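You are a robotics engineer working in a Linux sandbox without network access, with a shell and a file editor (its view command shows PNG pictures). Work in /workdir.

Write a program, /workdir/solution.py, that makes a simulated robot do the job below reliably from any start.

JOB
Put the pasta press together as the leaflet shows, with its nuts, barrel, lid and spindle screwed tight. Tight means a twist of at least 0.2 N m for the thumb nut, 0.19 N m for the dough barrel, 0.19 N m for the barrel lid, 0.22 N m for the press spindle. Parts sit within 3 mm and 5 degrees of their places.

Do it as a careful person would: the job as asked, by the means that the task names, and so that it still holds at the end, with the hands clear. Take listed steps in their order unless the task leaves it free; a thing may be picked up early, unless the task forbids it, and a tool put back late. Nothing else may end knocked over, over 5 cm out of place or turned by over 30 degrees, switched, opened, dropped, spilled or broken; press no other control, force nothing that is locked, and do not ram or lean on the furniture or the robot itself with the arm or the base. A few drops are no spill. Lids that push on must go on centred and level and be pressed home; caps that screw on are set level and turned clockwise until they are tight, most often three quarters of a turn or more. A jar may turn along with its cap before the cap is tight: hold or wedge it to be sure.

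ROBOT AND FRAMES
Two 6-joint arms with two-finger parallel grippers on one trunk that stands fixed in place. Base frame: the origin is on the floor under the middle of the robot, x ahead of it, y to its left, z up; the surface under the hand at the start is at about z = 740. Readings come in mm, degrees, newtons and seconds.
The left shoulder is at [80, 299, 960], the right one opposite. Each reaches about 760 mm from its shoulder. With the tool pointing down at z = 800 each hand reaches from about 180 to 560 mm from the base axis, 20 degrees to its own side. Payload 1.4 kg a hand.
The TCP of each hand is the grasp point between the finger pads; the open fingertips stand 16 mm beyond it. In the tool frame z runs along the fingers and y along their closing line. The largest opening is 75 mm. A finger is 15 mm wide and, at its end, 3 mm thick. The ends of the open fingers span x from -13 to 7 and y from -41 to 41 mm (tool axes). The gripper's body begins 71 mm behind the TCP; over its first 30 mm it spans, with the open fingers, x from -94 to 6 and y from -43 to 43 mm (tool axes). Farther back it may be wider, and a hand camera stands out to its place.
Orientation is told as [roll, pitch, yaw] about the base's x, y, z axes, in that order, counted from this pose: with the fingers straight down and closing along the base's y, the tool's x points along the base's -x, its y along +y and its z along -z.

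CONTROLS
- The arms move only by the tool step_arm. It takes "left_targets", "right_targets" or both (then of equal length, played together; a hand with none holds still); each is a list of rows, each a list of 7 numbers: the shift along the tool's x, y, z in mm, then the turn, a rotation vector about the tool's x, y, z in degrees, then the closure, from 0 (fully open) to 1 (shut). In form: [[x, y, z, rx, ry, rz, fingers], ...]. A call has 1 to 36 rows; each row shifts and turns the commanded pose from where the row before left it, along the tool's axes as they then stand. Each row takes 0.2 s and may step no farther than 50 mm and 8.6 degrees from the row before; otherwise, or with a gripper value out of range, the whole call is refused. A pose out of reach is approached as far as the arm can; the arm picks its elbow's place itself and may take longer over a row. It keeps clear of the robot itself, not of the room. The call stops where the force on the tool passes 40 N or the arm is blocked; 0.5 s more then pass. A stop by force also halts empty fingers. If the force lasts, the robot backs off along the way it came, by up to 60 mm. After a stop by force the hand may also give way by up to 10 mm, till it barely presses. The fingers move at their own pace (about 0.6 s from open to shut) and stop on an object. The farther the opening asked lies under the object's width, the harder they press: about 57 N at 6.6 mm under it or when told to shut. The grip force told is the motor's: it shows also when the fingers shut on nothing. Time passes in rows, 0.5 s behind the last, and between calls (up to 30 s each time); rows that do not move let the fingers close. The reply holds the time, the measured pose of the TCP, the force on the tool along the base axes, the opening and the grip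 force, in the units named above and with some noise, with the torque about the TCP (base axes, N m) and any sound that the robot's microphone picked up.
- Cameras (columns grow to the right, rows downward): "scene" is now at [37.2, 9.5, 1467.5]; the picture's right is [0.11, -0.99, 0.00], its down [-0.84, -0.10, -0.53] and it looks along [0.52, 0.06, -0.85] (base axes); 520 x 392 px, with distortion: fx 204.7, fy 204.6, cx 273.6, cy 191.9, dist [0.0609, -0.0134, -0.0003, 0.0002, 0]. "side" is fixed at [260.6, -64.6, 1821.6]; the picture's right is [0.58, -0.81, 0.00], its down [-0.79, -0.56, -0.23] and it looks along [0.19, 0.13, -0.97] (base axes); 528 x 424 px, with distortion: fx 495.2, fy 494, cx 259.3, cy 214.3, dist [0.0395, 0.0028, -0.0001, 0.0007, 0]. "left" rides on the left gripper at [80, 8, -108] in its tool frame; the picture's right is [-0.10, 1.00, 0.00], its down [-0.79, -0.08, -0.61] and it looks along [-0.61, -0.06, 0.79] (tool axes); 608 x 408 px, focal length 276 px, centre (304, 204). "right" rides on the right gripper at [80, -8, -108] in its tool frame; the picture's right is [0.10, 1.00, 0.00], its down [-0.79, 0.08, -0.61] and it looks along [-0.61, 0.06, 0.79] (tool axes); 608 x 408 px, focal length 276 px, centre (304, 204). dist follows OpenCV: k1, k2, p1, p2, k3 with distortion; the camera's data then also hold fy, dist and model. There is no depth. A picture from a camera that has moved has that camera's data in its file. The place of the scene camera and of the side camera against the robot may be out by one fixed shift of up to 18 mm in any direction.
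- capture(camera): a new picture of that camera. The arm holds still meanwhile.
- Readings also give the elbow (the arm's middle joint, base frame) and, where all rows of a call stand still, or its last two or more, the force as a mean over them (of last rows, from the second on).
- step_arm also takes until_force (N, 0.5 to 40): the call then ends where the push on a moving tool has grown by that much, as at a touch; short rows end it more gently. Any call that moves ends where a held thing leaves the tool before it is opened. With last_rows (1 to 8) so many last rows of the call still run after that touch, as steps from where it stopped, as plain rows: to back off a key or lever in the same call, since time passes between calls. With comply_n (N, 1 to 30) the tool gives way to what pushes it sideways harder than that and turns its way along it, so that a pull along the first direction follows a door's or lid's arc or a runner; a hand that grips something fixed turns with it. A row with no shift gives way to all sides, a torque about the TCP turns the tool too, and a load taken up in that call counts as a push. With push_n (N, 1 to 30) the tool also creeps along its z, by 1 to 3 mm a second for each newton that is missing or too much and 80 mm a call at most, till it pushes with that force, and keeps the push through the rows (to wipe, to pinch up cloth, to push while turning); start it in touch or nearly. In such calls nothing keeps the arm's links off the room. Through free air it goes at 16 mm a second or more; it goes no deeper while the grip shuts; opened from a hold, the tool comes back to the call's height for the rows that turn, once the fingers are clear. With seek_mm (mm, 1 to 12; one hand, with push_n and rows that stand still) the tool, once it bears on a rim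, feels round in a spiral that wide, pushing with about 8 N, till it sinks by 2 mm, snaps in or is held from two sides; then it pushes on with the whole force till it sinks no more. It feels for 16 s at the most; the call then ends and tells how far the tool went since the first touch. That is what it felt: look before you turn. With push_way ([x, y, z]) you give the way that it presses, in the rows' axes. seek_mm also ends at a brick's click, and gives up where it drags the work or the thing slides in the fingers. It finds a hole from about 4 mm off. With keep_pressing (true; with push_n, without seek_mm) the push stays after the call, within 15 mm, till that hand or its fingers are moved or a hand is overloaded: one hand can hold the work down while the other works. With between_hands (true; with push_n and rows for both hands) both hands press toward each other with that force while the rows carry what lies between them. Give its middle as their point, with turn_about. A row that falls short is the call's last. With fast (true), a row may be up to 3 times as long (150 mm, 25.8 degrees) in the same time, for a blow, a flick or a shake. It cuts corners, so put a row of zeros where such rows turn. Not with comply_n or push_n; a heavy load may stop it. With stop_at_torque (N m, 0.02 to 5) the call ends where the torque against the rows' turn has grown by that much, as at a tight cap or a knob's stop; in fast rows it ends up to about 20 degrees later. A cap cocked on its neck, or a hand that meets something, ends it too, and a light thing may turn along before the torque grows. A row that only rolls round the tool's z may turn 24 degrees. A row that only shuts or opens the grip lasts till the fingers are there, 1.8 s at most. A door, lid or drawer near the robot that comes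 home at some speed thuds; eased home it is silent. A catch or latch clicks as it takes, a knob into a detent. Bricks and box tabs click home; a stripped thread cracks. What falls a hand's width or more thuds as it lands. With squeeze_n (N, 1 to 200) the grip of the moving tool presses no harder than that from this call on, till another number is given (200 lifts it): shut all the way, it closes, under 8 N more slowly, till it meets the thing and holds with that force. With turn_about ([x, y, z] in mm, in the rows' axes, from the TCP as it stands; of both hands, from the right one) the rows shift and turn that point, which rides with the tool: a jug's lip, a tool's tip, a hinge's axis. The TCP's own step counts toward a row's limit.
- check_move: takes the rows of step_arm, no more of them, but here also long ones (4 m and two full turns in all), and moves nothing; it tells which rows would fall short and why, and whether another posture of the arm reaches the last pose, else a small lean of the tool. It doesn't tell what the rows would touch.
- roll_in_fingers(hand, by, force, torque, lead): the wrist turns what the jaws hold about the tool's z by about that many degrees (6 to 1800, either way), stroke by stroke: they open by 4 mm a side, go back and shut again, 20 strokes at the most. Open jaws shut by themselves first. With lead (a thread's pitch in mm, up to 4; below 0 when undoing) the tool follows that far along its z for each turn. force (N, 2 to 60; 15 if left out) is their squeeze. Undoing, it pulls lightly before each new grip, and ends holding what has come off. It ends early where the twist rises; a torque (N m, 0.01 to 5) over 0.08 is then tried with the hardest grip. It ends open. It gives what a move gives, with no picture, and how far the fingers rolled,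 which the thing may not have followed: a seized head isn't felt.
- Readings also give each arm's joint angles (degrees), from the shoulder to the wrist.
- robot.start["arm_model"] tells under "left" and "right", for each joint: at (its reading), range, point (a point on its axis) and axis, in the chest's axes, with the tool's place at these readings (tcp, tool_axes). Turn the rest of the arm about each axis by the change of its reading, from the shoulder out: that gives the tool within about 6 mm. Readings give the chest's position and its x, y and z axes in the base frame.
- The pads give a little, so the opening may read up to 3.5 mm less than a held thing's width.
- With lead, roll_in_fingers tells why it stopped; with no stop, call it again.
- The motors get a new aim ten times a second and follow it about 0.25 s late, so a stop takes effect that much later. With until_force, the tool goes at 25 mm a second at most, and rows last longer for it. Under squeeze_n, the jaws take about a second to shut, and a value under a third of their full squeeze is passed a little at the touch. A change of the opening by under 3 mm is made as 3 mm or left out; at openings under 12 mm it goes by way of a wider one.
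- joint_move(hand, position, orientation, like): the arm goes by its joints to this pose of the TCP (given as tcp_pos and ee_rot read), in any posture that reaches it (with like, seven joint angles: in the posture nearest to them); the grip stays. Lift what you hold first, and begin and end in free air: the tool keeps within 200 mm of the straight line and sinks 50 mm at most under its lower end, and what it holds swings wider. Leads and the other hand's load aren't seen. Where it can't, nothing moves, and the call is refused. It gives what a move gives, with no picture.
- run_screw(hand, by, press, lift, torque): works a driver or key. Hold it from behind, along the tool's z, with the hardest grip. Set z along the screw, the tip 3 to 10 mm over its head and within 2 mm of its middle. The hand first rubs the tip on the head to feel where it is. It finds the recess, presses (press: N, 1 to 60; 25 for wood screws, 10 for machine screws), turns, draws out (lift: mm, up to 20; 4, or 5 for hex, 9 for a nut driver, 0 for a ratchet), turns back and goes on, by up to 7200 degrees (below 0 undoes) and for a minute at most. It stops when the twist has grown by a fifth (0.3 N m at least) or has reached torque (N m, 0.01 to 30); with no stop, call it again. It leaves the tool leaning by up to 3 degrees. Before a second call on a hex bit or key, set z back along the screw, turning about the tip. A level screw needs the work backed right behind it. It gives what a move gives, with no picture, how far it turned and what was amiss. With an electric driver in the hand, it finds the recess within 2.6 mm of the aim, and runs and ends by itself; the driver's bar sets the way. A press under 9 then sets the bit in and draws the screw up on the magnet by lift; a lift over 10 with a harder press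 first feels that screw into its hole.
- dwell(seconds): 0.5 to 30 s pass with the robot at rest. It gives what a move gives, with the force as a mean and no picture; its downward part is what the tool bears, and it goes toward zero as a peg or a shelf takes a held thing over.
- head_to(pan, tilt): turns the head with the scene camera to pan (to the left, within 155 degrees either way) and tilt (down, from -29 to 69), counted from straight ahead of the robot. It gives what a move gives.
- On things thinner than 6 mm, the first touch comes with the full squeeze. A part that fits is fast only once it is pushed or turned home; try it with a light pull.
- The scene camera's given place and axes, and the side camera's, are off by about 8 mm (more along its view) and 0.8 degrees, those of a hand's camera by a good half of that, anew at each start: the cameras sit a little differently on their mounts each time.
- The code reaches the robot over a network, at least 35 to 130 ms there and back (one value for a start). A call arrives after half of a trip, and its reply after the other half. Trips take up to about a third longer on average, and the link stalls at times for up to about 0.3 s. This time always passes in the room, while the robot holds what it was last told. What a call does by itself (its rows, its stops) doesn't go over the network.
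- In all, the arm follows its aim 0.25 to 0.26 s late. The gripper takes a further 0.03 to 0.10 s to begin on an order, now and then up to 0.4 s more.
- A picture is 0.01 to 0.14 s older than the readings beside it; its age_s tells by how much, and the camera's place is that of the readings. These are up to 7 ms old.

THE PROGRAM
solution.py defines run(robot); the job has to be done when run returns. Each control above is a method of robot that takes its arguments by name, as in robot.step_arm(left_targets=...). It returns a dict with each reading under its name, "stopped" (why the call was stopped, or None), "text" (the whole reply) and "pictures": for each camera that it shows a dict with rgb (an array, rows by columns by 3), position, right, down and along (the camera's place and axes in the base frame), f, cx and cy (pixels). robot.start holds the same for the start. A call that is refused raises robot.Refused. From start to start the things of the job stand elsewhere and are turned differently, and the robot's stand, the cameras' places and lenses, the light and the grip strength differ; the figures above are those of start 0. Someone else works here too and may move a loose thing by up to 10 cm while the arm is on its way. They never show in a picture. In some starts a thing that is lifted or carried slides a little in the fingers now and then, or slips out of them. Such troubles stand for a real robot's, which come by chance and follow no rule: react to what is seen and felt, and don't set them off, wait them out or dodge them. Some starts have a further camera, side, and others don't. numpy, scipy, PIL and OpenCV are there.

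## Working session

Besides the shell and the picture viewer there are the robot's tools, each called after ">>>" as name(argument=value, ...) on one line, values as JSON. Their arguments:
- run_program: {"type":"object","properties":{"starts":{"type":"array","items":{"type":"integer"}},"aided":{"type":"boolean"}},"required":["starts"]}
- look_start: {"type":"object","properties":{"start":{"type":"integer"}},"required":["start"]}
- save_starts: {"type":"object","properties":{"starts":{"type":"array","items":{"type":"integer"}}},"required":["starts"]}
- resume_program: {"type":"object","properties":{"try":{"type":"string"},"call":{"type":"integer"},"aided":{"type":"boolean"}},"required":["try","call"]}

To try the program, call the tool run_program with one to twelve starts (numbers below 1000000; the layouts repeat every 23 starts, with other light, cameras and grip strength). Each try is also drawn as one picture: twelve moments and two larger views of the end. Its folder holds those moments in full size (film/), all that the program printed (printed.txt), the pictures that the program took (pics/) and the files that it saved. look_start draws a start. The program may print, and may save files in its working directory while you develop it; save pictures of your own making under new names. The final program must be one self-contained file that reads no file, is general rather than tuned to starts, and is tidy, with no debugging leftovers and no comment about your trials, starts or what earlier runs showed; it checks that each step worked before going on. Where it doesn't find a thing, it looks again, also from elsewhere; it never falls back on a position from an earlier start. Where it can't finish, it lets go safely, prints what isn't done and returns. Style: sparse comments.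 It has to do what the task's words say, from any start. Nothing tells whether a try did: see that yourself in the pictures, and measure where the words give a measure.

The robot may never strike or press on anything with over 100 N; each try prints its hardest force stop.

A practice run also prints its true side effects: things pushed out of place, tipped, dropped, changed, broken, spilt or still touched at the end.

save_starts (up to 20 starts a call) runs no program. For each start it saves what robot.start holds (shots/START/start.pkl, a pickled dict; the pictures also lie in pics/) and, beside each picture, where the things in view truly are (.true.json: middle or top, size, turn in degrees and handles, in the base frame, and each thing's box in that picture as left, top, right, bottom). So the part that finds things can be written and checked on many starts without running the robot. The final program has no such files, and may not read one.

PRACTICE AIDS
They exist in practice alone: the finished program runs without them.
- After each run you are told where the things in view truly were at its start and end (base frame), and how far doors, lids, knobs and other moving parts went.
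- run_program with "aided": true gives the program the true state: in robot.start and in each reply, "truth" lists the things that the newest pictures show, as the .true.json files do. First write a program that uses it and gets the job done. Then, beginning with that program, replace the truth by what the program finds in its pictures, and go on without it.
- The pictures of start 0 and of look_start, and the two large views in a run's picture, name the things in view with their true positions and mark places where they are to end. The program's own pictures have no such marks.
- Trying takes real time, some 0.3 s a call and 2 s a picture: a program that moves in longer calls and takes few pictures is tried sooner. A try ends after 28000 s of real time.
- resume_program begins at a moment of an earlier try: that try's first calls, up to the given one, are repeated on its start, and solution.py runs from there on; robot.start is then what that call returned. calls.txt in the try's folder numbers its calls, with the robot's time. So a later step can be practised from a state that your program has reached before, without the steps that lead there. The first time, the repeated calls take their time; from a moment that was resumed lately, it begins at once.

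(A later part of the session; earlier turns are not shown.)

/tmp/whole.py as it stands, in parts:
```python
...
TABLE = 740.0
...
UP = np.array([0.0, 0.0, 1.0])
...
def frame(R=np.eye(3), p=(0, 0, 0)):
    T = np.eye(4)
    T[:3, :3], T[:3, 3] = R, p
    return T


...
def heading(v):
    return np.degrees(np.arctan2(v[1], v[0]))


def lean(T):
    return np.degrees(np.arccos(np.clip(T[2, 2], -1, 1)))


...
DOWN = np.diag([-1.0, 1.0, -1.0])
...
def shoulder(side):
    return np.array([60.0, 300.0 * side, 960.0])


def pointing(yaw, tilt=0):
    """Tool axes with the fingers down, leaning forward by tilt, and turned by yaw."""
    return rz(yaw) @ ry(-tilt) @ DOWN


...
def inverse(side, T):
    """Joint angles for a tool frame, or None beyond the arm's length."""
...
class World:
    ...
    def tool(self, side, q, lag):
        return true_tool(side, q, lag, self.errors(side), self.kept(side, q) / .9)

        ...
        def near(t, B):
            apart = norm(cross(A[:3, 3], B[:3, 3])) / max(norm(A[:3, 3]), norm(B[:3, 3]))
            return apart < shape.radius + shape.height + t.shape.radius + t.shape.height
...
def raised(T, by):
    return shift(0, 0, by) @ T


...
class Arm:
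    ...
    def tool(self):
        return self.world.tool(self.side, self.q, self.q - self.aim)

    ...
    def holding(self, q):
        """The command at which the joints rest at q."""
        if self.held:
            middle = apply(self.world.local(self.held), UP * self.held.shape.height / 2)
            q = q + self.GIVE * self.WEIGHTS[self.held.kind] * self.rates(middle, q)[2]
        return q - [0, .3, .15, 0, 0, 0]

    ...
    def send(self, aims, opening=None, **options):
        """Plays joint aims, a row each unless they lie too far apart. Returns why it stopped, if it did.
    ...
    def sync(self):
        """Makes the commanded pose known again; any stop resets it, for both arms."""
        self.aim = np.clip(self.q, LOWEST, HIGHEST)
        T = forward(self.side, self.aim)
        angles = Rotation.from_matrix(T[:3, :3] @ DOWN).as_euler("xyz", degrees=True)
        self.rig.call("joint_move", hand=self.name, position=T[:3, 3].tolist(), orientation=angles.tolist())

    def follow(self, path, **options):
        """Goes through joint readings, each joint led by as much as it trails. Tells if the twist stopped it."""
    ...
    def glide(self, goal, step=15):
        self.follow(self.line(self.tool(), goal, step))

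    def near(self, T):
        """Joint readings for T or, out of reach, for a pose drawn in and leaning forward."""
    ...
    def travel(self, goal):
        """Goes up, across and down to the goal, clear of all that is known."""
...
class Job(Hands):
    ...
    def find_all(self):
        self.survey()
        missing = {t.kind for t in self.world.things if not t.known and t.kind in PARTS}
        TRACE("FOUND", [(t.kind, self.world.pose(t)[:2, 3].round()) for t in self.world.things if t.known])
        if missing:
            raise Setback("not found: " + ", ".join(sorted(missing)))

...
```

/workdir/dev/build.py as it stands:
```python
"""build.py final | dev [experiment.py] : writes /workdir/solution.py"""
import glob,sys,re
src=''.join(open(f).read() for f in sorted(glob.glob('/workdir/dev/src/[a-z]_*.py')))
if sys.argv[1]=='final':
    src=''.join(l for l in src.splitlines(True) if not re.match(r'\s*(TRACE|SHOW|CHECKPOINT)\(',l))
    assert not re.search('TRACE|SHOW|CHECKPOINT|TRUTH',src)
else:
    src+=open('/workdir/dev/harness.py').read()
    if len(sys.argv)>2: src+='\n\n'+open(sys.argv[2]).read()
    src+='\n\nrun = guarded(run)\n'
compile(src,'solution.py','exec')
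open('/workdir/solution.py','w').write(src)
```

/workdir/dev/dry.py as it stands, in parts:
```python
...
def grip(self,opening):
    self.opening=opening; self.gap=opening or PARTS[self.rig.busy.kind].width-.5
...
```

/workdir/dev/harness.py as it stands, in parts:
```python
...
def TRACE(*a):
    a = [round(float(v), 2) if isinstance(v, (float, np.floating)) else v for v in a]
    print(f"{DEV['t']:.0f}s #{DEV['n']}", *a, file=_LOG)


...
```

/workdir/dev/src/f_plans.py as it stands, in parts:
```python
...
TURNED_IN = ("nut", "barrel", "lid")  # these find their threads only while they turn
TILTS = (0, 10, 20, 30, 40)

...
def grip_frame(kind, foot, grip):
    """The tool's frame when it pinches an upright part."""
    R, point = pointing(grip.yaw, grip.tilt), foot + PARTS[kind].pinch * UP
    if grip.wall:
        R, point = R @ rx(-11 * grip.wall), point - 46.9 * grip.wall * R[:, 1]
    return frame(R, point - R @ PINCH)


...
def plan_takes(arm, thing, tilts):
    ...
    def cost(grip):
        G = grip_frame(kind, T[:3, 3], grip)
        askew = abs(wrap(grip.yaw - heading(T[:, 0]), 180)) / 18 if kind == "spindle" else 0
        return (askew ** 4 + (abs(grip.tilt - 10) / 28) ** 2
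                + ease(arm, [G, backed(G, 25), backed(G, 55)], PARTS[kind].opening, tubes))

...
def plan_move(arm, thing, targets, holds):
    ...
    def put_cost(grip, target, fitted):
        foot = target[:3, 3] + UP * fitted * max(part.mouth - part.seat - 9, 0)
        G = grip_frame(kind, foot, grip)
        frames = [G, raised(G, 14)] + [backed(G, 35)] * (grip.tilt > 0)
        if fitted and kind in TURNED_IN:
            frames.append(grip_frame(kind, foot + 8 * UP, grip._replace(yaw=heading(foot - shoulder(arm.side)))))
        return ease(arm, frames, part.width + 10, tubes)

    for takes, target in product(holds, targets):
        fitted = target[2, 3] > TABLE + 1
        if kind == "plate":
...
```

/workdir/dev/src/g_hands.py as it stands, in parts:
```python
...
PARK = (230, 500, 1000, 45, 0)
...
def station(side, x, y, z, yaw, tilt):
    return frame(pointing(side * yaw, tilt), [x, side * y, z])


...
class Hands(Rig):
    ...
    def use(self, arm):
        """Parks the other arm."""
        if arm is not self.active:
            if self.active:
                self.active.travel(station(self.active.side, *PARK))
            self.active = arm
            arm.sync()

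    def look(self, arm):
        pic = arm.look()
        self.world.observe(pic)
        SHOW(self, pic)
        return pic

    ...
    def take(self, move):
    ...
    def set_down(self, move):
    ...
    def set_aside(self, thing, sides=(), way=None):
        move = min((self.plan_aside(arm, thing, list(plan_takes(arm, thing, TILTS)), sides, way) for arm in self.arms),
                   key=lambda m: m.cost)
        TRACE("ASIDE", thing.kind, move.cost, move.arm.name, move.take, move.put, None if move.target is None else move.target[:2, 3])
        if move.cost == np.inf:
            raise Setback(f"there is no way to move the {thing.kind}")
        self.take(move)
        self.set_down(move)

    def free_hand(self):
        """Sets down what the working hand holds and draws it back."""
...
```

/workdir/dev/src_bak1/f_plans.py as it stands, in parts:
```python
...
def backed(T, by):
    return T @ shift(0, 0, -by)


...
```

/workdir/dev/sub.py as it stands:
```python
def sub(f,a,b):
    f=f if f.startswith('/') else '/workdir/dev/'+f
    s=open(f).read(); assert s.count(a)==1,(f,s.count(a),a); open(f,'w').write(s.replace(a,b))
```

```bash
cd /workdir/dev; cat > e.py <<'EOF'
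from sub import sub
sub('src/f_plans.py','TILTS = (0, 10, 20, 30, 40)','TILTS = (0, 10, 20, 30, 38, 44, 49, 54, 59)')
sub('src/f_plans.py','''        if fitted and kind in TURNED_IN:
            frames.append(grip_frame(kind, foot + 8 * UP, grip._replace(yaw=heading(foot - shoulder(arm.side)))))
''','''        if fitted and kind in TURNED_IN:
            frames.append(grip_frame(kind, foot + 8 * UP, grip._replace(yaw=heading(foot - shoulder(arm.side)))))
        elif fitted and part.guided > 9:
            deep = raised(G, 9 - part.guided)
            frames += [deep, backed(raised(deep, 8), 25), backed(raised(deep, 15), 50)]
''')
sub('src/f_plans.py','180)) / 18 if','180)) / 26 if')
EOF
python e.py; (python dry.py 0 1 2 3 4 5 6 7 8 9 10 11 2>&1 | cut -c1-400 | uniq > /tmp/d1.txt &  python dry.py 12 13 14 15 16 17 18 19 20 21 22 2>&1 | cut -c1-400 | uniq > /tmp/d2.txt; wait); sleep 20; cat /tmp/d1.txt /tmp/d2.txt
```

```text
0 site[290.  20.] [nut>l0.0] [nut>l0.0] [leg>l0.0] H1.8 H0.3 dis:l10/0.2 leg:l10/0.1 leg:r10/0.4 leg:l38/1.7 pla:r20/0.4 nut:r0/0.5 nut:l0/0.8 nut:l0/0.8 die:l0/2.4 bar:l0/0.3 pis:l30/2.5 lid:l0/1.3 spi:l20/0.2 {} 11s
1 site[290. -20.] [dish>l0.1] H1.8 H0.0 dis:l10/0.2 leg:r10/0.4 leg:r10/0.1 leg:r30/0.9 pla:r20/0.1 nut:r0/0.5 nut:r0/0.5 nut:r0/0.9 die:l10/2.8 [barrel>r0.5] bar:r0/0.3 pis:l10/2.1 [lid>l6.2] lid:l0/1.3 spi:r44/4.2 {('dip<set_down', 'lid'): -0.7} 10s
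2 site[290. -20.] [dish>r0.1] [plate>r0.1] H2.8 H0.2 dis:r0/0.6 leg:r10/0.1 leg:r10/0.1 leg:r10/0.1 pla:r10/0.0 nut:r0/0.5 [nut>r0.3] nut:r0/0.9 [nut>r2.7] nut:l0/1.0 die:l0/2.4 [barrel>l1.3] bar:r0/0.6 pis:l10/2.1 lid:l0/1.3 spi:r38/1.3 {('dip<set_down', 'nut'): -0.6} 12s
3 site[290. -40.] [dish>l0.1] [nut>r0.1] [leg>r0.0] [piston>r0.1] H3.3 H1.6 H0.0 dis:r10/0.3 leg:r10/0.1 leg:r10/0.1 leg:r20/0.3 pla:r38/1.3 nut:r0/0.6 nut:r0/0.9 nut:r0/1.0 die:l10/2.8 bar:l0/0.5 pis:r10/2.1 [lid>r3.1] lid:r0/1.3 spi:r10/0.5 {('glide<come_to', 'lid'): 0.9, ('dip<set_down', 'lid'): -1.1} 11s
4 site[290.  20.] [die>r0.0] [leg>r0.0] [leg>l0.0] H2.3 H0.3 dis:l10/0.2 leg:l10/0.1 leg:r10/0.4 leg:r20/0.2 pla:r20/0.4 nut:r0/0.5 nut:r0/0.6 nut:r0/1.1 die:r0/2.4 [barrel>l2.5] bar:l0/0.3 pis:l10/1.8 [lid>l0.6] lid:l0/1.3 spi:l30/0.7 {('dip<set_down', 'lid'): -0.0} 12s
5 site[290. -20.] H2.6 H0.3 dis:l10/0.6 leg:l20/0.2 leg:r10/0.4 leg:r10/0.1 pla:r30/0.6 nut:r0/0.5 nut:r0/0.5 nut:r0/0.9 die:l0/2.7 bar:l0/0.6 pis:l38/4.1 [lid>l5.4] lid:l0/1.3 spi:r20/0.7 {('dip<set_down', 'lid'): -0.6} 10s
6 site[290. -20.] [nut>r0.0] [leg>r0.0] H2.6 H0.2 dis:r0/0.3 leg:r10/0.1 leg:r10/0.1 leg:r10/0.1 pla:r20/0.4 nut:r0/0.5 nut:r0/0.9 nut:r0/0.9 die:l0/2.7 [barrel>r1.0] bar:r0/0.3 pis:l38/3.9 [lid>l5.5] lid:l0/1.3 spi:r20/0.9 {('dip<set_down', 'lid'): -0.6} 11s
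7 site[300.  20.] [dish>r0.1] H2.6 H0.3 dis:r10/0.2 leg:r10/0.1 leg:r38/1.6 leg:r38/1.9 pla:r10/0.0 nut:r0/0.5 nut:r0/0.5 [nut>r5.4] nut:r0/1.2 die:l0/2.7 [barrel>l0.5] bar:l0/0.3 pis:l10/1.8 lid:l0/1.6 spi:l10/0.4 {('dip<set_down', 'nut'): -0.5} 11s
Setback: there is no way to move the spindle
GAVE UP too many setbacks
8 site[290.  20.] [leg>l0.0] H2.8 H1.6 H0.0 dis:l10/0.2 leg:l10/0.1 leg:l10/0.1 leg:r10/0.4 pla:r30/1.1 nut:r0/0.5 nut:r0/0.8 nut:r0/1.3 die:l44/4.8 [barrel>l1.9] bar:l0/0.3 pis:l10/1.8 lid:l0/1.6 [spindle>linf] [spindle>linf] [spindle>linf] [spindle>linf] [spindle>linf] [spindle>linf] [spindle>linf] {('dip<enter', 'die'): 0.2} 12s
9 site[290.  20.] [die>r0.0] [leg>l0.0] [nut>l0.0] H3.2 H1.6 H0.0 dis:l10/0.2 leg:l10/0.1 leg:r10/0.4 leg:r30/0.6 pla:r30/0.5 nut:r0/0.5 nut:r0/0.6 nut:l0/0.8 die:r0/2.7 [barrel>l1.5] bar:l0/0.3 pis:l20/2.1 lid:l0/1.3 spi:r20/0.7 {} 11s
10 site[290.  20.] [leg>l0.0] H2.7 H1.8 H0.3 dis:l10/0.3 leg:l10/0.1 leg:r10/0.4 leg:l54/3.1 pla:r30/0.8 nut:r0/0.5 nut:r0/0.6 nut:r0/1.2 die:l10/2.8 bar:l0/0.7 pis:l10/1.8 [lid>l2.0] lid:l0/1.3 spi:r54/3.6 {('dip<set_down', 'lid'): -0.7} 11s
11 site[290.  20.] [nut>r0.0] [piston>l0.0] [nut>r0.0] [die>l0.0] [nut>r0.0] H3.5 H1.8 H0.3 dis:l10/0.2 leg:l20/0.2 leg:r10/0.4 leg:r49/2.6 pla:r10/0.1 nut:r0/0.6 nut:r0/0.8 nut:r0/0.9 die:l0/2.7 [barrel>l1.0] bar:l0/0.3 pis:l10/1.8 [lid>l0.6] lid:l0/1.3 spi:r20/0.6 {('dip<set_down', 'lid'): -0.0} 13s
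12 site[290.  20.] H1.9 H0.3 dis:l10/0.3 leg:r10/0.4 leg:r38/1.2 leg:l38/1.4 pla:r10/0.3 nut:r0/0.5 nut:r0/0.9 [nut>r3.6] nut:r0/0.9 die:l0/2.7 bar:l0/0.3 pis:l30/2.5 [lid>l2.5] lid:l0/1.3 spi:r20/0.5 {('dip<set_down', 'nut'): 0.5, ('glide<come_to', 'lid'): 1.0, ('dip<set_down', 'lid'): -1.0} 9s
13 site[290.  10.] [nut>r0.0] H2.6 H0.3 dis:l10/0.6 leg:l10/0.1 leg:l10/0.1 leg:r10/0.4 pla:r10/0.0 nut:r0/0.5 nut:r0/0.5 [nut>r4.9] nut:r0/0.9 die:l0/2.7 bar:l0/0.3 pis:l10/1.8 [lid>l1.6] lid:l0/1.3 spi:r20/0.6 {('dip<set_down', 'nut'): -0.2, ('dip<set_down', 'lid'): -0.7} 12s
14 site[300.  20.] [nut>l0.0] [dish>r0.1] H2.6 H0.3 dis:r10/0.2 leg:r10/0.1 leg:r10/0.1 leg:l20/0.6 pla:r30/0.8 nut:l0/0.8 nut:l0/0.9 nut:r0/1.4 die:l0/2.7 [barrel>l1.5] bar:l0/0.3 pis:l10/1.9 lid:l0/1.3 spi:r10/1.3 {} 12s
15 site[290. -20.] [nut>r0.0] [nut>r0.0] [piston>r0.0] H3.5 H1.8 H0.3 dis:l10/0.5 leg:r10/0.4 leg:r10/0.1 [leg>l11.9] leg:l10/0.1 pla:r30/1.4 nut:r0/0.5 nut:r0/0.9 [nut>r1.1] nut:r0/0.9 die:l0/2.7 [barrel>r1.9] bar:r0/0.3 pis:r10/1.8 [lid>l7.2] lid:l0/1.3 spi:r20/0.7 {('glide<come_to', 'leg'): 0.8, ('dip<set_down', 'leg'): 0.9, ('dip<set_down', 'nut'): -0.2, ('glide<come_to', 'lid'): 0.9, ('dip<se
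16 site[290. -20.] [leg>r0.0] [dish>l0.1] H2.2 H0.2 dis:l10/0.6 leg:r10/0.4 leg:r10/0.1 leg:r30/0.8 pla:r30/0.6 nut:r0/0.5 nut:r0/0.9 nut:r0/0.9 die:l0/2.7 [barrel>r3.1] bar:r0/0.3 pis:r38/4.2 [lid>r3.1] lid:r0/1.3 spi:r20/0.6 {('glide<come_to', 'lid'): 0.9, ('dip<set_down', 'lid'): -1.1} 11s
17 site[290. -20.] [leg>r0.0] [piston>r0.0] H2.7 H0.3 dis:l10/0.3 leg:r10/0.4 leg:r10/0.1 leg:r10/0.1 pla:r20/0.3 nut:r0/0.6 nut:l0/0.8 [nut>r2.4] nut:l0/1.2 die:l0/2.4 [barrel>l4.6] bar:l0/0.3 pis:r10/2.1 lid:l0/1.6 spi:r38/2.8 {('dip<set_down', 'nut'): -0.6} 11s
18 site[290. -20.] [leg>r0.0] H2.2 H0.3 dis:r10/0.3 leg:r10/0.1 leg:r10/0.1 leg:r30/0.8 pla:r20/0.3 nut:r0/0.5 nut:r0/0.9 nut:l0/1.3 die:l0/2.4 bar:l0/0.4 pis:l38/4.2 [lid>l5.2] lid:l0/1.3 spi:r20/0.7 {('dip<set_down', 'lid'): 0.0} 11s
19 site[290. -20.] [piston>r0.0] [die>r0.0] H1.8 H0.3 dis:l10/0.6 leg:r10/0.4 leg:r20/0.2 leg:l38/1.9 pla:r10/0.4 nut:r0/0.6 nut:r0/0.7 nut:r0/0.9 die:r0/2.4 bar:l0/0.6 pis:r10/2.1 lid:l0/1.6 spi:r20/0.9 {} 10s
20 site[290. -20.] [barrel>r0.0] [leg>l0.0] H2.7 H0.3 dis:l10/0.3 leg:l10/0.1 leg:r10/0.4 leg:r30/0.8 pla:r30/0.9 nut:r0/0.5 nut:r0/1.0 [nut>r0.3] nut:r0/0.9 die:l0/2.7 bar:r0/0.6 pis:l38/3.9 [lid>l4.4] lid:l0/1.3 spi:r20/0.7 {('dip<set_down', 'nut'): 0.5, ('dip<set_down', 'lid'): 0.0} 11s
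21 site[290. -20.] [dish>l0.1] [piston>r0.0] [leg>l0.1] H4.2 H1.8 H0.3 dis:l10/0.5 leg:l10/0.1 leg:r10/0.4 leg:r10/0.1 pla:r30/0.9 nut:r0/0.6 [nut>l1.1] nut:l0/0.5 [nut>r4.4] nut:l0/1.2 die:l0/2.4 bar:l0/0.3 pis:r10/2.1 [lid>l6.4] lid:l0/1.3 spi:r20/0.5 {('dip<set_down', 'nut'): -0.7, ('glide<come_to', 'lid'): 1.0, ('dip<set_down', 'lid'): -1.2} 12s
Setback: there is no way to move the nut
GAVE UP too many setbacks
22 site[290. -40.] [dish>l0.1] H2.7 H0.3 dis:r10/0.2 leg:r10/0.1 leg:r10/0.1 leg:r38/1.3 pla:r20/0.2 nut:r0/0.6 nut:r0/0.7 [nut>linf] [nut>linf] [nut>linf] [nut>linf] [nut>linf] [nut>linf] [nut>linf] {} 9s
```

```bash
cd /workdir; df -h . | tail -1; du -sh runs runs/027_start5 runs/027_start5/* | head -20; ls runs/027_start5/st | wc -l; cat dev/exp/x9.py | head -40; tail -3 runs/028_start5/out.txt
```

```text
/dev/vda        252G  2.9G   79G   4% /
1.1G	runs
30
def run(robot):
    S = [s for s in pickle.load(open("/workdir/runs/030_start5/sends.pkl", "rb")) if s[2] == 622][0]
    rows, T = [], forward(-1, S[4])
    for q in S[5]:
        D, T = inv(T) @ forward(-1, q), forward(-1, q)
        rows.append([*map(float, D[:3, 3]), *map(float, turn_of(D[:3, :3])), .36])
    TRACE(np.array(rows))
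    short = lambda r: " | ".join(l for l in r["text"].splitlines() if not l.startswith(("left_", "chest", "head")))
    TRACE(short(robot.start))
    TRACE(short(robot.check_move(right_targets=rows)))
    TRACE(short(robot.check_move(right_targets=rows[:1])))
    TRACE(short(robot.check_move(right_targets=rows[1:])))
    TRACE(short(robot.step_arm(right_targets=rows, fast=True)))
    TRACE(short(robot.check_move(right_targets=rows[1:])))
    TRACE(short(robot.step_arm(right_targets=rows[1:], fast=True)))
889s #617 (305,-20 z171-227 yaw-41 tilt1) (300,-17 z100-142 yaw139 tilt0)
889s #617 CHECKPOINT entered
889s #617 END cpu 5
```

```bash
cd /workdir/dev; cat > exp/x10.py <<'EOF'
_job_run = run


def run(robot):
    if not os.getcwd().rstrip("/").endswith("start24"):
        return _job_run(robot)
    job = Job(robot)
    for arm in job.arms:
        arm.sync()
        arm.follow([inverse(arm.side, station(arm.side, *PARK))])
    job.find_all()
    arm = job.arms[0]
    job.use(arm)
    for tilt in (50, 60, 70, 82):
        h0 = 86 * np.sin(np.radians(tilt)) + 36 - 116 * np.cos(np.radians(tilt))
        T = lambda h: frame(pointing(10, tilt), [640, 400, TABLE + h])
        arm.travel(T(h0 + 25))
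        job.look(arm)
        for h in np.arange(h0 + 12, max(h0 - 45, 10), -3):
            arm.send([arm.holding(arm.near(T(h)))] * 2)
            M = arm.tool()
            TRACE("LOW", tilt, "asked", h, "at", M[2, 3] - TABLE, "tilt", lean(M @ frame(DOWN)), "lag", arm.aim - arm.q, arm.force, arm.moment)
            if abs(arm.aim - arm.q)[1:4].max() > 5:
                break
        job.look(arm)
        M = arm.tool()
        TRACE("SEEN at", M[2, 3] - TABLE, "tilt", lean(M @ frame(DOWN)))
        robot.capture(camera="right")
        arm.glide(T(h0 + 40))
EOF
cat > e.py <<'EOF'
from sub import sub
sub('src/g_hands.py','''        self.take(move)
        self.set_down(move)

    def free_hand''','''        self.take(move)
        self.set_down(move)

    def free_hand''')
EOF
python build.py dev exp/x10.py
```

```text
(no output)
```

>>> run_program(starts=[0,2,3,4,5,7,10,12,13,15,21,24], aided=true)

```text
start 0: the program ran to its end; ended at 116 s after 58 calls; force stops 0; side effects: none; picture: runs/032_start0/film.png
truly, at the start (base frame, mm): pasta press base middle [519.0, 35.0, 787.0], turned 95.0 degrees; pasta dish middle [489.0, 215.0, 753.0], turned -42.0 degrees; three-armed plate middle [621.0, -182.0, 749.0], turned -90.0 degrees; wooden leg middle [403.0, -51.0, 770.0], turned -82.0 degrees; wooden leg middle [661.0, 99.0, 770.0], turned 109.0 degrees; wooden leg middle [477.0, -94.0, 770.0], turned -2.0 degrees; pasta die middle [377.0, 368.0, 749.0], turned 38.0 degrees; dough piston middle [640.0, 167.0, 761.0], turned -167.0 degrees; dough barrel middle [324.0, 207.0, 778.0], turned -172.0 degrees; barrel lid middle [516.0, 426.0, 751.0], turned -76.0 degrees; press spindle middle [410.0, -117.0, 767.0], turned -87.0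 degrees; thumb nut middle [321.0, -63.0, 747.0], turned 126.0 degrees; thumb nut middle [273.0, -3.0, 747.0], turned -128.0 degrees; thumb nut middle [414.0, -239.0, 747.0], turned -38.0 degrees; spindle holder middle [525.0, -315.0, 755.0], turned -90.0 degrees; small reamer cone middle [565.0, -495.0, 760.0], turned -90.0 degrees
truly, at the end (base frame, mm): pasta press base middle [519.0, 35.0, 787.0], turned 95.0 degrees; pasta dish middle [489.0, 215.0, 753.0], turned -42.0 degrees; three-armed plate middle [621.0, -182.0, 749.0], turned -90.0 degrees; wooden leg middle [403.0, -51.0, 770.0], turned -82.0 degrees; wooden leg middle [661.0, 99.0, 770.0], turned 109.0 degrees; wooden leg middle [477.0, -94.0, 770.0], turned -2.0 degrees; pasta die middle [377.0, 368.0, 749.0], turned 38.0 degrees; dough piston middle [640.0, 167.0, 761.0], turned -167.0 degrees; dough barrel middle [324.0, 207.0, 778.0], turned -172.0 degrees; barrel lid middle [516.0, 426.0, 751.0], turned -76.0 degrees; press spindle middle [410.0, -117.0, 767.0], turned -87.0 degrees; thumb nut middle [321.0, -63.0, 747.0], turned 126.0 degrees; thumb nut middle [273.0, -3.0, 747.0], turned -128.0 degrees; thumb nut middle [414.0, -239.0, 747.0], turned -38.0 degrees; fine juice sieve middle [500.0, -635.0, 753.0], turned -90.0 degrees; spindle holder middle [525.0, -315.0, 755.0], turned -90.0 degrees
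CRASH py", line 1012, in grip
    self.send([], opening)
    ~~~~~~~~~^^^^^^^^^^^^^
TypeError: _logged_send() takes 2 positional arguments but 3 were given

start 2: the program ran to its end; ended at 116 s after 58 calls; force stops 0; side effects: none; picture: runs/032_start2/film.png
truly, at the start (base frame, mm): pasta press base middle [528.0, -167.0, 787.0], turned 11.0 degrees; pasta dish middle [308.0, 30.0, 753.0], turned 72.0 degrees; three-armed plate middle [294.0, -202.0, 749.0], turned 95.0 degrees; wooden leg middle [548.0, -369.0, 770.0], turned -125.0 degrees; wooden leg middle [471.0, -338.0, 770.0], turned 147.0 degrees; wooden leg middle [350.0, -333.0, 770.0], turned -47.0 degrees; pasta die middle [386.0, 243.0, 749.0], turned -108.0 degrees; dough piston middle [419.0, 159.0, 761.0], turned 94.0 degrees; dough barrel middle [645.0, 119.0, 778.0], turned -67.0 degrees; barrel lid middle [323.0, 151.0, 751.0], turned 152.0 degrees; press spindle middle [613.0, -572.0, 767.0], turned 149.0 degrees; thumb nut middle [618.0, -321.0, 747.0], turned 115.0 degrees; thumb nut middle [484.0, -408.0, 747.0], turned -177.0 degrees; thumb nut middle [681.0, -299.0, 747.0], turned 46.0 degrees; spindle holder middle [525.0, -465.0, 755.0], turned -90.0 degrees; small reamer cone middle [565.0, -645.0, 760.0], turned -90.0 degrees
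truly, at the end (base frame, mm): pasta press base middle [528.0, -167.0, 787.0], turned 11.0 degrees; pasta dish middle [308.0, 30.0, 753.0], turned 72.0 degrees; three-armed plate middle [294.0, -202.0, 749.0], turned 95.0 degrees; wooden leg middle [548.0, -369.0, 770.0], turned -125.0 degrees; wooden leg middle [471.0, -338.0, 770.0], turned 147.0 degrees; wooden leg middle [350.0, -333.0, 770.0], turned -47.0 degrees; pasta die middle [386.0, 243.0, 749.0], turned -108.0 degrees; dough piston middle [419.0, 159.0, 761.0], turned 94.0 degrees; dough barrel middle [645.0, 119.0, 778.0], turned -67.0 degrees; barrel lid middle [323.0, 151.0, 751.0], turned 152.0 degrees; press spindle middle [613.0, -572.0, 767.0], turned 149.0 degrees; thumb nut middle [618.0, -321.0, 747.0], turned 115.0 degrees; thumb nut middle [484.0, -408.0, 747.0], turned -177.0 degrees; thumb nut middle [681.0, -299.0, 747.0], turned 46.0 degrees
CRASH py", line 1012, in grip
    self.send([], opening)
    ~~~~~~~~~^^^^^^^^^^^^^
TypeError: _logged_send() takes 2 positional arguments but 3 were given

start 3: the program ran to its end; ended at 118 s after 59 calls; force stops 0; side effects: none; picture: runs/032_start3/film.png
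truly, at the start (base frame, mm): pasta press base middle [638.0, -174.0, 787.0], turned 175.0 degrees; pasta dish middle [377.0, -145.0, 753.0], turned 109.0 degrees; three-armed plate middle [693.0, -384.0, 749.0], turned -97.0 degrees; wooden leg middle [486.0, -146.0, 770.0], turned 9.0 degrees; wooden leg middle [524.0, -600.0, 770.0], turned 126.0 degrees; wooden leg middle [512.0, -291.0, 770.0], turned 137.0 degrees; pasta die middle [511.0, 127.0, 749.0], turned -72.0 degrees; dough piston middle [534.0, -14.0, 761.0], turned -88.0 degrees; dough barrel middle [445.0, 38.0, 778.0], turned -27.0 degrees; barrel lid middle [598.0, 85.0, 751.0], turned 168.0 degrees; press spindle middle [341.0, -405.0, 767.0], turned 49.0 degrees; thumb nut middle [529.0, -351.0, 747.0], turned -166.0 degrees; thumb nut middle [477.0, -203.0, 747.0], turned 161.0 degrees; thumb nut middle [502.0, -479.0, 747.0], turned 25.0 degrees; spindle holder middle [575.0, -515.0, 755.0], turned -90.0 degrees
truly, at the end (base frame, mm): pasta press base middle [638.0, -174.0, 787.0], turned 175.0 degrees; pasta dish middle [377.0, -145.0, 753.0], turned 109.0 degrees; three-armed plate middle [693.0, -384.0, 749.0], turned -97.0 degrees; wooden leg middle [486.0, -146.0, 770.0], turned 9.0 degrees; wooden leg middle [524.0, -600.0, 770.0], turned 126.0 degrees; wooden leg middle [512.0, -291.0, 770.0], turned 137.0 degrees; pasta die middle [511.0, 127.0, 749.0], turned -72.0 degrees; dough piston middle [534.0, -14.0, 761.0], turned -88.0 degrees; dough barrel middle [445.0, 38.0, 778.0], turned -27.0 degrees; barrel lid middle [598.0, 85.0, 751.0], turned 168.0 degrees; press spindle middle [341.0, -405.0, 767.0], turned 49.0 degrees; thumb nut middle [529.0, -351.0, 747.0], turned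 -166.0 degrees; thumb nut middle [477.0, -203.0, 747.0], turned 161.0 degrees; thumb nut middle [502.0, -479.0, 747.0], turned 25.0 degrees; spindle holder middle [575.0, -515.0, 755.0], turned -90.0 degrees
CRASH py", line 1012, in grip
    self.send([], opening)
    ~~~~~~~~~^^^^^^^^^^^^^
TypeError: _logged_send() takes 2 positional arguments but 3 were given

start 4: the program ran to its end; ended at 117 s after 56 calls; force stops 0; side effects: none; picture: runs/032_start4/film.png
truly, at the start (base frame, mm): pasta press base middle [503.0, 20.0, 787.0], turned -101.0 degrees; pasta dish middle [485.0, 428.0, 753.0], turned -136.0 degrees; three-armed plate middle [630.0, -168.0, 749.0], turned -86.0 degrees; wooden leg middle [610.0, -356.0, 770.0], turned -138.0 degrees; wooden leg middle [367.0, 28.0, 770.0], turned -6.0 degrees; wooden leg middle [310.0, -7.0, 770.0], turned -24.0 degrees; pasta die middle [271.0, 56.0, 749.0], turned 101.0 degrees; dough piston middle [409.0, 219.0, 761.0], turned -26.0 degrees; dough barrel middle [676.0, -6.0, 778.0], turned 144.0 degrees; barrel lid middle [592.0, 250.0, 751.0], turned 92.0 degrees; press spindle middle [457.0, -156.0, 767.0], turned 115.0 degrees; thumb nut middle [528.0, -156.0, 747.0], turned -43.0 degrees; thumb nut middle [515.0, -404.0, 747.0], turned 16.0 degrees; thumb nut middle [242.0, -180.0, 747.0], turned 38.0 degrees; spindle holder middle [525.0, -315.0, 755.0], turned -90.0 degrees
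truly, at the end (base frame, mm): pasta press base middle [503.0, 20.0, 787.0], turned -101.0 degrees; pasta dish middle [485.0, 428.0, 753.0], turned -136.0 degrees; three-armed plate middle [630.0, -168.0, 749.0], turned -86.0 degrees; wooden leg middle [610.0, -356.0, 770.0], turned -138.0 degrees; wooden leg middle [367.0, 28.0, 770.0], turned -6.0 degrees; wooden leg middle [310.0, -7.0, 770.0], turned -24.0 degrees; pasta die middle [271.0, 56.0, 749.0], turned 101.0 degrees; dough piston middle [409.0, 219.0, 761.0], turned -26.0 degrees; dough barrel middle [676.0, -6.0, 778.0], turned 144.0 degrees; barrel lid middle [592.0, 250.0, 751.0], turned 92.0 degrees; press spindle middle [457.0, -156.0, 767.0], turned 115.0 degrees; thumb nut middle [528.0, -156.0, 747.0], turned -43.0 degrees; thumb nut middle [515.0, -404.0, 747.0], turned 16.0 degrees; thumb nut middle [242.0, -180.0, 747.0], turned 38.0 degrees; spindle holder middle [525.0, -315.0, 755.0], turned -90.0 degrees
CRASH py", line 1012, in grip
    self.send([], opening)
    ~~~~~~~~~^^^^^^^^^^^^^
TypeError: _logged_send() takes 2 positional arguments but 3 were given

start 5: the program ran to its end; ended at 129 s after 64 calls; force stops 0; side effects: none; picture: runs/032_start5/film.png
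truly, at the start (base frame, mm): pasta press base middle [520.0, -18.0, 787.0], turned -89.0 degrees; pasta dish middle [522.0, 347.0, 753.0], turned 10.0 degrees; three-armed plate middle [646.0, -216.0, 749.0], turned -86.0 degrees; wooden leg middle [345.0, -135.0, 770.0], turned -58.0 degrees; wooden leg middle [495.0, -211.0, 770.0], turned -118.0 degrees; wooden leg middle [537.0, -143.0, 770.0], turned -24.0 degrees; pasta die middle [408.0, 126.0, 749.0], turned 35.0 degrees; dough piston middle [658.0, 56.0, 761.0], turned 170.0 degrees; dough barrel middle [528.0, 226.0, 778.0], turned -5.0 degrees; barrel lid middle [661.0, 302.0, 751.0], turned 166.0 degrees; press spindle middle [388.0, -368.0, 767.0], turned 114.0 degrees; thumb nut middle [421.0, -464.0, 747.0], turned -34.0 degrees; thumb nut middle [380.0, -206.0, 747.0], turned -32.0 degrees; thumb nut middle [439.0, -169.0, 747.0], turned 22.0 degrees; spindle holder middle [525.0, -365.0, 755.0], turned -90.0 degrees; small reamer cone middle [565.0, -545.0, 760.0], turned -90.0 degrees
truly, at the end (base frame, mm): pasta press base middle [520.0, -18.0, 787.0], turned -89.0 degrees; pasta dish middle [522.0, 347.0, 753.0], turned 10.0 degrees; three-armed plate middle [646.0, -216.0, 749.0], turned -86.0 degrees; wooden leg middle [345.0, -135.0, 770.0], turned -58.0 degrees; wooden leg middle [495.0, -211.0, 770.0], turned -118.0 degrees; wooden leg middle [537.0, -143.0, 770.0], turned -24.0 degrees; pasta die middle [408.0, 126.0, 749.0], turned 35.0 degrees; dough piston middle [658.0, 56.0, 761.0], turned 170.0 degrees; dough barrel middle [528.0, 226.0, 778.0], turned -5.0 degrees; barrel lid middle [661.0, 302.0, 751.0], turned 166.0 degrees; press spindle middle [388.0, -368.0, 767.0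], turned 114.0 degrees; thumb nut middle [421.0, -464.0, 747.0], turned -34.0 degrees; thumb nut middle [380.0, -206.0, 747.0], turned -32.0 degrees; thumb nut middle [439.0, -169.0, 747.0], turned 22.0 degrees; pasta press leaflet middle [829.0, -30.0, 873.0], turned -90.0 degrees; spindle holder middle [525.0, -365.0, 755.0], turned -90.0 degrees
CRASH py", line 1012, in grip
    self.send([], opening)
    ~~~~~~~~~^^^^^^^^^^^^^
TypeError: _logged_send() takes 2 positional arguments but 3 were given

start 7: the program ran to its end; ended at 120 s after 60 calls; force stops 0; side effects: none; picture: runs/032_start7/film.png
truly, at the start (base frame, mm): pasta press base middle [520.0, 70.0, 787.0], turned -90.0 degrees; pasta dish middle [353.0, 65.0, 753.0], turned -85.0 degrees; three-armed plate middle [552.0, -142.0, 749.0], turned -87.0 degrees; wooden leg middle [647.0, -34.0, 770.0], turned 94.0 degrees; wooden leg middle [470.0, -342.0, 770.0], turned -16.0 degrees; wooden leg middle [698.0, -205.0, 770.0], turned 152.0 degrees; pasta die middle [350.0, 269.0, 749.0], turned -176.0 degrees; dough piston middle [444.0, 203.0, 761.0], turned 62.0 degrees; dough barrel middle [633.0, 249.0, 778.0], turned 140.0 degrees; barrel lid middle [566.0, 353.0, 751.0], turned -148.0 degrees; press spindle middle [271.0, -105.0, 767.0], turned 128.0 degrees; thumb nut middle [380.0, -108.0, 747.0], turned 176.0 degrees; thumb nut middle [292.0, -280.0, 747.0], turned -134.0 degrees; thumb nut middle [678.0, -276.0, 747.0], turned -42.0 degrees; fine juice sieve middle [500.0, -585.0, 753.0], turned -90.0 degrees; small reamer cone middle [565.0, -445.0, 760.0], turned -90.0 degrees
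truly, at the end (base frame, mm): pasta press base middle [520.0, 70.0, 787.0], turned -90.0 degrees; pasta dish middle [353.0, 65.0, 753.0], turned -85.0 degrees; three-armed plate middle [552.0, -142.0, 749.0], turned -87.0 degrees; wooden leg middle [647.0, -34.0, 770.0], turned 94.0 degrees; wooden leg middle [470.0, -342.0, 770.0], turned -16.0 degrees; wooden leg middle [698.0, -205.0, 770.0], turned 152.0 degrees; pasta die middle [350.0, 269.0, 749.0], turned -176.0 degrees; dough piston middle [444.0, 203.0, 761.0], turned 62.0 degrees; dough barrel middle [633.0, 249.0, 778.0], turned 140.0 degrees; barrel lid middle [566.0, 353.0, 751.0], turned -148.0 degrees; press spindle middle [271.0, -105.0, 767.0], turned 128.0 degrees; thumb nut middle [380.0, -108.0, 747.0], turned 176.0 degrees; thumb nut middle [292.0, -280.0, 747.0], turned -134.0 degrees; thumb nut middle [678.0, -276.0, 747.0], turned -42.0 degrees; fine juice sieve middle [500.0, -585.0, 753.0], turned -90.0 degrees; spindle holder middle [525.0, -265.0, 755.0], turned -90.0 degrees
CRASH py", line 1012, in grip
    self.send([], opening)
    ~~~~~~~~~^^^^^^^^^^^^^
TypeError: _logged_send() takes 2 positional arguments but 3 were given

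start 10: the program ran to its end; ended at 120 s after 59 calls; force stops 0; side effects: none; picture: runs/032_start10/film.png
truly, at the start (base frame, mm): pasta press base middle [597.0, 64.0, 787.0], turned 95.0 degrees; pasta dish middle [311.0, 190.0, 753.0], turned -89.0 degrees; three-armed plate middle [647.0, -162.0, 749.0], turned -104.0 degrees; wooden leg middle [447.0, -228.0, 770.0], turned 176.0 degrees; wooden leg middle [715.0, 76.0, 770.0], turned -17.0 degrees; wooden leg middle [462.0, 89.0, 770.0], turned -61.0 degrees; pasta die middle [523.0, 190.0, 749.0], turned -179.0 degrees; dough piston middle [473.0, 268.0, 761.0], turned 129.0 degrees; dough barrel middle [529.0, 409.0, 778.0], turned -106.0 degrees; barrel lid middle [673.0, 295.0, 751.0], turned -128.0 degrees; press spindle middle [721.0, -325.0, 767.0], turned -56.0 degrees; thumb nut middle [546.0, -391.0, 747.0], turned -2.0 degrees; thumb nut middle [468.0, -69.0, 747.0], turned -14.0 degrees; thumb nut middle [524.0, -176.0, 747.0], turned 98.0 degrees; spindle holder middle [575.0, -315.0, 755.0], turned -90.0 degrees; fine juice sieve middle [550.0, -635.0, 753.0], turned -90.0 degrees
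truly, at the end (base frame, mm): pasta press base middle [597.0, 64.0, 787.0], turned 95.0 degrees; pasta dish middle [311.0, 190.0, 753.0], turned -89.0 degrees; three-armed plate middle [647.0, -162.0, 749.0], turned -104.0 degrees; wooden leg middle [447.0, -228.0, 770.0], turned 176.0 degrees; wooden leg middle [715.0, 76.0, 770.0], turned -17.0 degrees; wooden leg middle [462.0, 89.0, 770.0], turned -61.0 degrees; pasta die middle [523.0, 190.0, 749.0], turned -179.0 degrees; dough piston middle [473.0, 268.0, 761.0], turned 129.0 degrees; dough barrel middle [529.0, 409.0, 778.0], turned -106.0 degrees; barrel lid middle [673.0, 295.0, 751.0], turned -128.0 degrees; press spindle middle [721.0, -325.0, 767.0], turned -56.0 degrees; thumb nut middle [546.0, -391.0, 747.0], turned -2.0 degrees; thumb nut middle [468.0, -69.0, 747.0], turned -14.0 degrees; thumb nut middle [524.0, -176.0, 747.0], turned 98.0 degrees; pasta press leaflet middle [863.0, 46.0, 873.0], turned -89.0 degrees; fine juice sieve middle [550.0, -635.0, 753.0], turned -90.0 degrees
CRASH py", line 1012, in grip
    self.send([], opening)
    ~~~~~~~~~^^^^^^^^^^^^^
TypeError: _logged_send() takes 2 positional arguments but 3 were given

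start 12: the program ran to its end; ended at 113 s after 56 calls; force stops 0; side effects: none; picture: runs/032_start12/film.png
truly, at the start (base frame, mm): pasta press base middle [407.0, 25.0, 787.0], turned 178.0 degrees; pasta dish middle [540.0, 246.0, 753.0], turned 117.0 degrees; three-armed plate middle [568.0, -215.0, 749.0], turned -159.0 degrees; wooden leg middle [442.0, -464.0, 770.0], turned -123.0 degrees; wooden leg middle [661.0, 90.0, 770.0], turned -102.0 degrees; wooden leg middle [637.0, -78.0, 770.0], turned -91.0 degrees; pasta die middle [476.0, 363.0, 749.0], turned -56.0 degrees; dough piston middle [581.0, 52.0, 761.0], turned 100.0 degrees; dough barrel middle [407.0, 208.0, 778.0], turned -10.0 degrees; barrel lid middle [674.0, 223.0, 751.0], turned 41.0 degrees; press spindle middle [415.0, -373.0, 767.0], turned -170.0 degrees; thumb nut middle [449.0, -223.0, 747.0], turned -92.0 degrees; thumb nut middle [441.0, -289.0, 747.0], turned -128.0 degrees; thumb nut middle [608.0, -354.0, 747.0], turned 142.0 degrees; spindle holder middle [525.0, -365.0, 755.0], turned -90.0 degrees; small reamer cone middle [565.0, -545.0, 760.0], turned -90.0 degrees
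truly, at the end (base frame, mm): pasta press base middle [407.0, 25.0, 787.0], turned 178.0 degrees; pasta dish middle [540.0, 246.0, 753.0], turned 117.0 degrees; three-armed plate middle [568.0, -215.0, 749.0], turned -159.0 degrees; wooden leg middle [442.0, -464.0, 770.0], turned -123.0 degrees; wooden leg middle [661.0, 90.0, 770.0], turned -102.0 degrees; wooden leg middle [637.0, -78.0, 770.0], turned -91.0 degrees; pasta die middle [476.0, 363.0, 749.0], turned -56.0 degrees; dough piston middle [581.0, 52.0, 761.0], turned 100.0 degrees; dough barrel middle [407.0, 208.0, 778.0], turned -10.0 degrees; barrel lid middle [674.0, 223.0, 751.0], turned 41.0 degrees; press spindle middle [415.0, -373.0, 767.0], turned -170.0 degrees; thumb nut middle [449.0, -223.0, 747.0], turned -92.0 degrees; thumb nut middle [441.0, -289.0, 747.0], turned -128.0 degrees; thumb nut middle [608.0, -354.0, 747.0], turned 142.0 degrees; spindle holder middle [525.0, -365.0, 755.0], turned -90.0 degrees; fine juice sieve middle [500.0, -685.0, 753.0], turned -90.0 degrees
CRASH py", line 1012, in grip
    self.send([], opening)
    ~~~~~~~~~^^^^^^^^^^^^^
TypeError: _logged_send() takes 2 positional arguments but 3 were given

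start 13: the program ran to its end; ended at 113 s after 55 calls; force stops 0; side effects: none; picture: runs/032_start13/film.png
truly, at the start (base frame, mm): pasta press base middle [508.0, 67.0, 787.0], turned -89.0 degrees; pasta dish middle [555.0, 233.0, 753.0], turned 9.0 degrees; three-armed plate middle [551.0, -122.0, 749.0], turned -78.0 degrees; wooden leg middle [458.0, -371.0, 770.0], turned 64.0 degrees; wooden leg middle [453.0, 208.0, 770.0], turned -103.0 degrees; wooden leg middle [344.0, -103.0, 770.0], turned -62.0 degrees; pasta die middle [393.0, 433.0, 749.0], turned 2.0 degrees; dough piston middle [360.0, 292.0, 761.0], turned 23.0 degrees; dough barrel middle [267.0, 145.0, 778.0], turned 19.0 degrees; barrel lid middle [644.0, 355.0, 751.0], turned 15.0 degrees; press spindle middle [409.0, -197.0, 767.0], turned -24.0 degrees; thumb nut middle [643.0, -284.0, 747.0], turned -13.0 degrees; thumb nut middle [333.0, 21.0, 747.0], turned -125.0 degrees; thumb nut middle [430.0, -103.0, 747.0], turned -87.0 degrees; fine juice sieve middle [500.0, -585.0, 753.0], turned -90.0 degrees; small reamer cone middle [565.0, -445.0, 760.0], turned -90.0 degrees
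truly, at the end (base frame, mm): pasta press base middle [508.0, 67.0, 787.0], turned -89.0 degrees; pasta dish middle [555.0, 233.0, 753.0], turned 9.0 degrees; three-armed plate middle [551.0, -122.0, 749.0], turned -78.0 degrees; wooden leg middle [458.0, -371.0, 770.0], turned 64.0 degrees; wooden leg middle [453.0, 208.0, 770.0], turned -103.0 degrees; wooden leg middle [344.0, -103.0, 770.0], turned -62.0 degrees; pasta die middle [393.0, 433.0, 749.0], turned 2.0 degrees; dough piston middle [360.0, 292.0, 761.0], turned 23.0 degrees; dough barrel middle [267.0, 145.0, 778.0], turned 19.0 degrees; barrel lid middle [644.0, 355.0, 751.0], turned 15.0 degrees; press spindle middle [409.0, -197.0, 767.0], turned -24.0 degrees; thumb nut middle [643.0, -284.0, 747.0], turned -13.0 degrees; thumb nut middle [333.0, 21.0, 747.0], turned -125.0 degrees; thumb nut middle [430.0, -103.0, 747.0], turned -87.0 degrees; spindle holder middle [525.0, -265.0, 755.0], turned -90.0 degrees
CRASH py", line 1012, in grip
    self.send([], opening)
    ~~~~~~~~~^^^^^^^^^^^^^
TypeError: _logged_send() takes 2 positional arguments but 3 were given

start 15: the program ran to its end; ended at 117 s after 58 calls; force stops 0; side effects: none; picture: runs/032_start15/film.png
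truly, at the start (base frame, mm): pasta press base middle [570.0, -80.0, 787.0], turned -90.0 degrees; pasta dish middle [461.0, 258.0, 753.0], turned -94.0 degrees; three-armed plate middle [680.0, -257.0, 749.0], turned -99.0 degrees; wooden leg middle [482.0, -216.0, 770.0], turned -81.0 degrees; wooden leg middle [705.0, 40.0, 770.0], turned -11.0 degrees; wooden leg middle [438.0, -338.0, 770.0], turned 24.0 degrees; pasta die middle [418.0, 98.0, 749.0], turned -140.0 degrees; dough piston middle [428.0, -35.0, 761.0], turned 108.0 degrees; dough barrel middle [612.0, 83.0, 778.0], turned -9.0 degrees; barrel lid middle [712.0, 176.0, 751.0], turned 105.0 degrees; press spindle middle [507.0, -286.0, 767.0], turned 59.0 degrees; thumb nut middle [540.0, 72.0, 747.0], turned -125.0 degrees; thumb nut middle [401.0, -107.0, 747.0], turned 17.0 degrees; thumb nut middle [326.0, -49.0, 747.0], turned 148.0 degrees
truly, at the end (base frame, mm): pasta press base middle [570.0, -80.0, 787.0], turned -90.0 degrees; pasta dish middle [461.0, 258.0, 753.0], turned -94.0 degrees; three-armed plate middle [680.0, -257.0, 749.0], turned -99.0 degrees; wooden leg middle [482.0, -216.0, 770.0], turned -81.0 degrees; wooden leg middle [705.0, 40.0, 770.0], turned -11.0 degrees; wooden leg middle [438.0, -338.0, 770.0], turned 24.0 degrees; pasta die middle [418.0, 98.0, 749.0], turned -140.0 degrees; dough piston middle [428.0, -35.0, 761.0], turned 108.0 degrees; dough barrel middle [612.0, 83.0, 778.0], turned -9.0 degrees; barrel lid middle [712.0, 176.0, 751.0], turned 105.0 degrees; press spindle middle [507.0, -286.0, 767.0], turned 59.0 degrees; thumb nut middle [540.0, 72.0, 747.0], turned -125.0 degrees; thumb nut middle [401.0, -107.0, 747.0], turned 17.0 degrees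; thumb nut middle [326.0, -49.0, 747.0], turned 148.0 degrees; spindle holder middle [575.0, -415.0, 755.0], turned -90.0 degrees
Setback: the nut is not where it was
CRASH py", line 1012, in grip
    self.send([], opening)
    ~~~~~~~~~^^^^^^^^^^^^^
TypeError: _logged_send() takes 2 positional arguments but 3 were given

start 21: the program ran to its end; ended at 111 s after 55 calls; force stops 0; side effects: none; picture: runs/032_start21/film.png
truly, at the start (base frame, mm): pasta press base middle [678.0, -1.0, 787.0], turned 91.0 degrees; pasta dish middle [363.0, -96.0, 753.0], turned 61.0 degrees; three-armed plate middle [645.0, -237.0, 749.0], turned 172.0 degrees; wooden leg middle [502.0, -291.0, 770.0], turned -52.0 degrees; wooden leg middle [541.0, 94.0, 770.0], turned 172.0 degrees; wooden leg middle [493.0, -410.0, 770.0], turned 35.0 degrees; pasta die middle [481.0, 124.0, 749.0], turned -117.0 degrees; dough piston middle [471.0, -29.0, 761.0], turned 176.0 degrees; dough barrel middle [405.0, 214.0, 778.0], turned 0.0 degrees; barrel lid middle [688.0, 242.0, 751.0], turned 26.0 degrees; press spindle middle [515.0, -174.0, 767.0], turned 173.0 degrees; thumb nut middle [614.0, 127.0, 747.0], turned -89.0 degrees; thumb nut middle [524.0, -225.0, 747.0], turned -57.0 degrees; thumb nut middle [709.0, -418.0, 747.0], turned 146.0 degrees; spindle holder middle [575.0, -365.0, 755.0], turned -90.0 degrees; small reamer cone middle [615.0, -545.0, 760.0], turned -90.0 degrees
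truly, at the end (base frame, mm): pasta press base middle [678.0, -1.0, 787.0], turned 91.0 degrees; pasta dish middle [363.0, -96.0, 753.0], turned 61.0 degrees; three-armed plate middle [645.0, -237.0, 749.0], turned 172.0 degrees; wooden leg middle [502.0, -291.0, 770.0], turned -52.0 degrees; wooden leg middle [541.0, 94.0, 770.0], turned 172.0 degrees; wooden leg middle [493.0, -410.0, 770.0], turned 35.0 degrees; pasta die middle [481.0, 124.0, 749.0], turned -117.0 degrees; dough piston middle [471.0, -29.0, 761.0], turned 176.0 degrees; dough barrel middle [405.0, 214.0, 778.0], turned 0.0 degrees; barrel lid middle [688.0, 242.0, 751.0], turned 26.0 degrees; press spindle middle [515.0, -174.0, 767.0], turned 173.0 degrees; thumb nut middle [614.0, 127.0, 747.0], turned -89.0 degrees; thumb nut middle [524.0, -225.0, 747.0], turned -57.0 degrees; thumb nut middle [709.0, -418.0, 747.0], turned 146.0 degrees; spindle holder middle [575.0, -365.0, 755.0], turned -90.0 degrees
CRASH py", line 1012, in grip
    self.send([], opening)
    ~~~~~~~~~^^^^^^^^^^^^^
TypeError: _logged_send() takes 2 positional arguments but 3 were given

start 24: the program ran to its end; ended at 193 s after 136 calls; force stops 0; side effects: none; picture: runs/032_start24/film.png
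truly, at the start (base frame, mm): pasta press base middle [428.0, -169.0, 787.0], turned 2.0 degrees; pasta dish middle [258.0, -55.0, 753.0], turned -100.0 degrees; three-armed plate middle [618.0, -318.0, 749.0], turned -108.0 degrees; wooden leg middle [484.0, -345.0, 770.0], turned 168.0 degrees; wooden leg middle [419.0, -489.0, 770.0], turned -131.0 degrees; wooden leg middle [628.0, -467.0, 770.0], turned 142.0 degrees; pasta die middle [504.0, 79.0, 749.0], turned 63.0 degrees; dough piston middle [410.0, 151.0, 761.0], turned -11.0 degrees; dough barrel middle [610.0, -57.0, 778.0], turned -4.0 degrees; barrel lid middle [644.0, 109.0, 751.0], turned -143.0 degrees; press spindle middle [631.0, -543.0, 767.0], turned 50.0 degrees; thumb nut middle [324.0, -301.0, 747.0], turned 99.0 degrees; thumb nut middle [432.0, -360.0, 747.0], turned 115.0 degrees; thumb nut middle [452.0, -411.0, 747.0], turned 102.0 degrees; spindle holder middle [525.0, -465.0, 755.0], turned -90.0 degrees
truly, at the end (base frame, mm): pasta press base middle [428.0, -169.0, 787.0], turned 2.0 degrees; pasta dish middle [258.0, -55.0, 753.0], turned -100.0 degrees; three-armed plate middle [618.0, -318.0, 749.0], turned -108.0 degrees; wooden leg middle [484.0, -345.0, 770.0], turned 168.0 degrees; wooden leg middle [419.0, -489.0, 770.0], turned -131.0 degrees; wooden leg middle [628.0, -467.0, 770.0], turned 142.0 degrees; pasta die middle [504.0, 79.0, 749.0], turned 63.0 degrees; dough piston middle [410.0, 151.0, 761.0], turned -11.0 degrees; dough barrel middle [610.0, -57.0, 778.0], turned -4.0 degrees; barrel lid middle [644.0, 109.0, 751.0], turned -143.0 degrees; press spindle middle [631.0, -543.0, 767.0], turned 50.0 degrees; thumb nut middle [324.0, -301.0, 747.0],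 turned 99.0 degrees; thumb nut middle [432.0, -360.0, 747.0], turned 115.0 degrees; thumb nut middle [452.0, -411.0, 747.0], turned 102.0 degrees; spindle holder middle [525.0, -465.0, 755.0], turned -90.0 degrees; small reamer cone middle [565.0, -645.0, 760.0], turned -90.0 degrees
```

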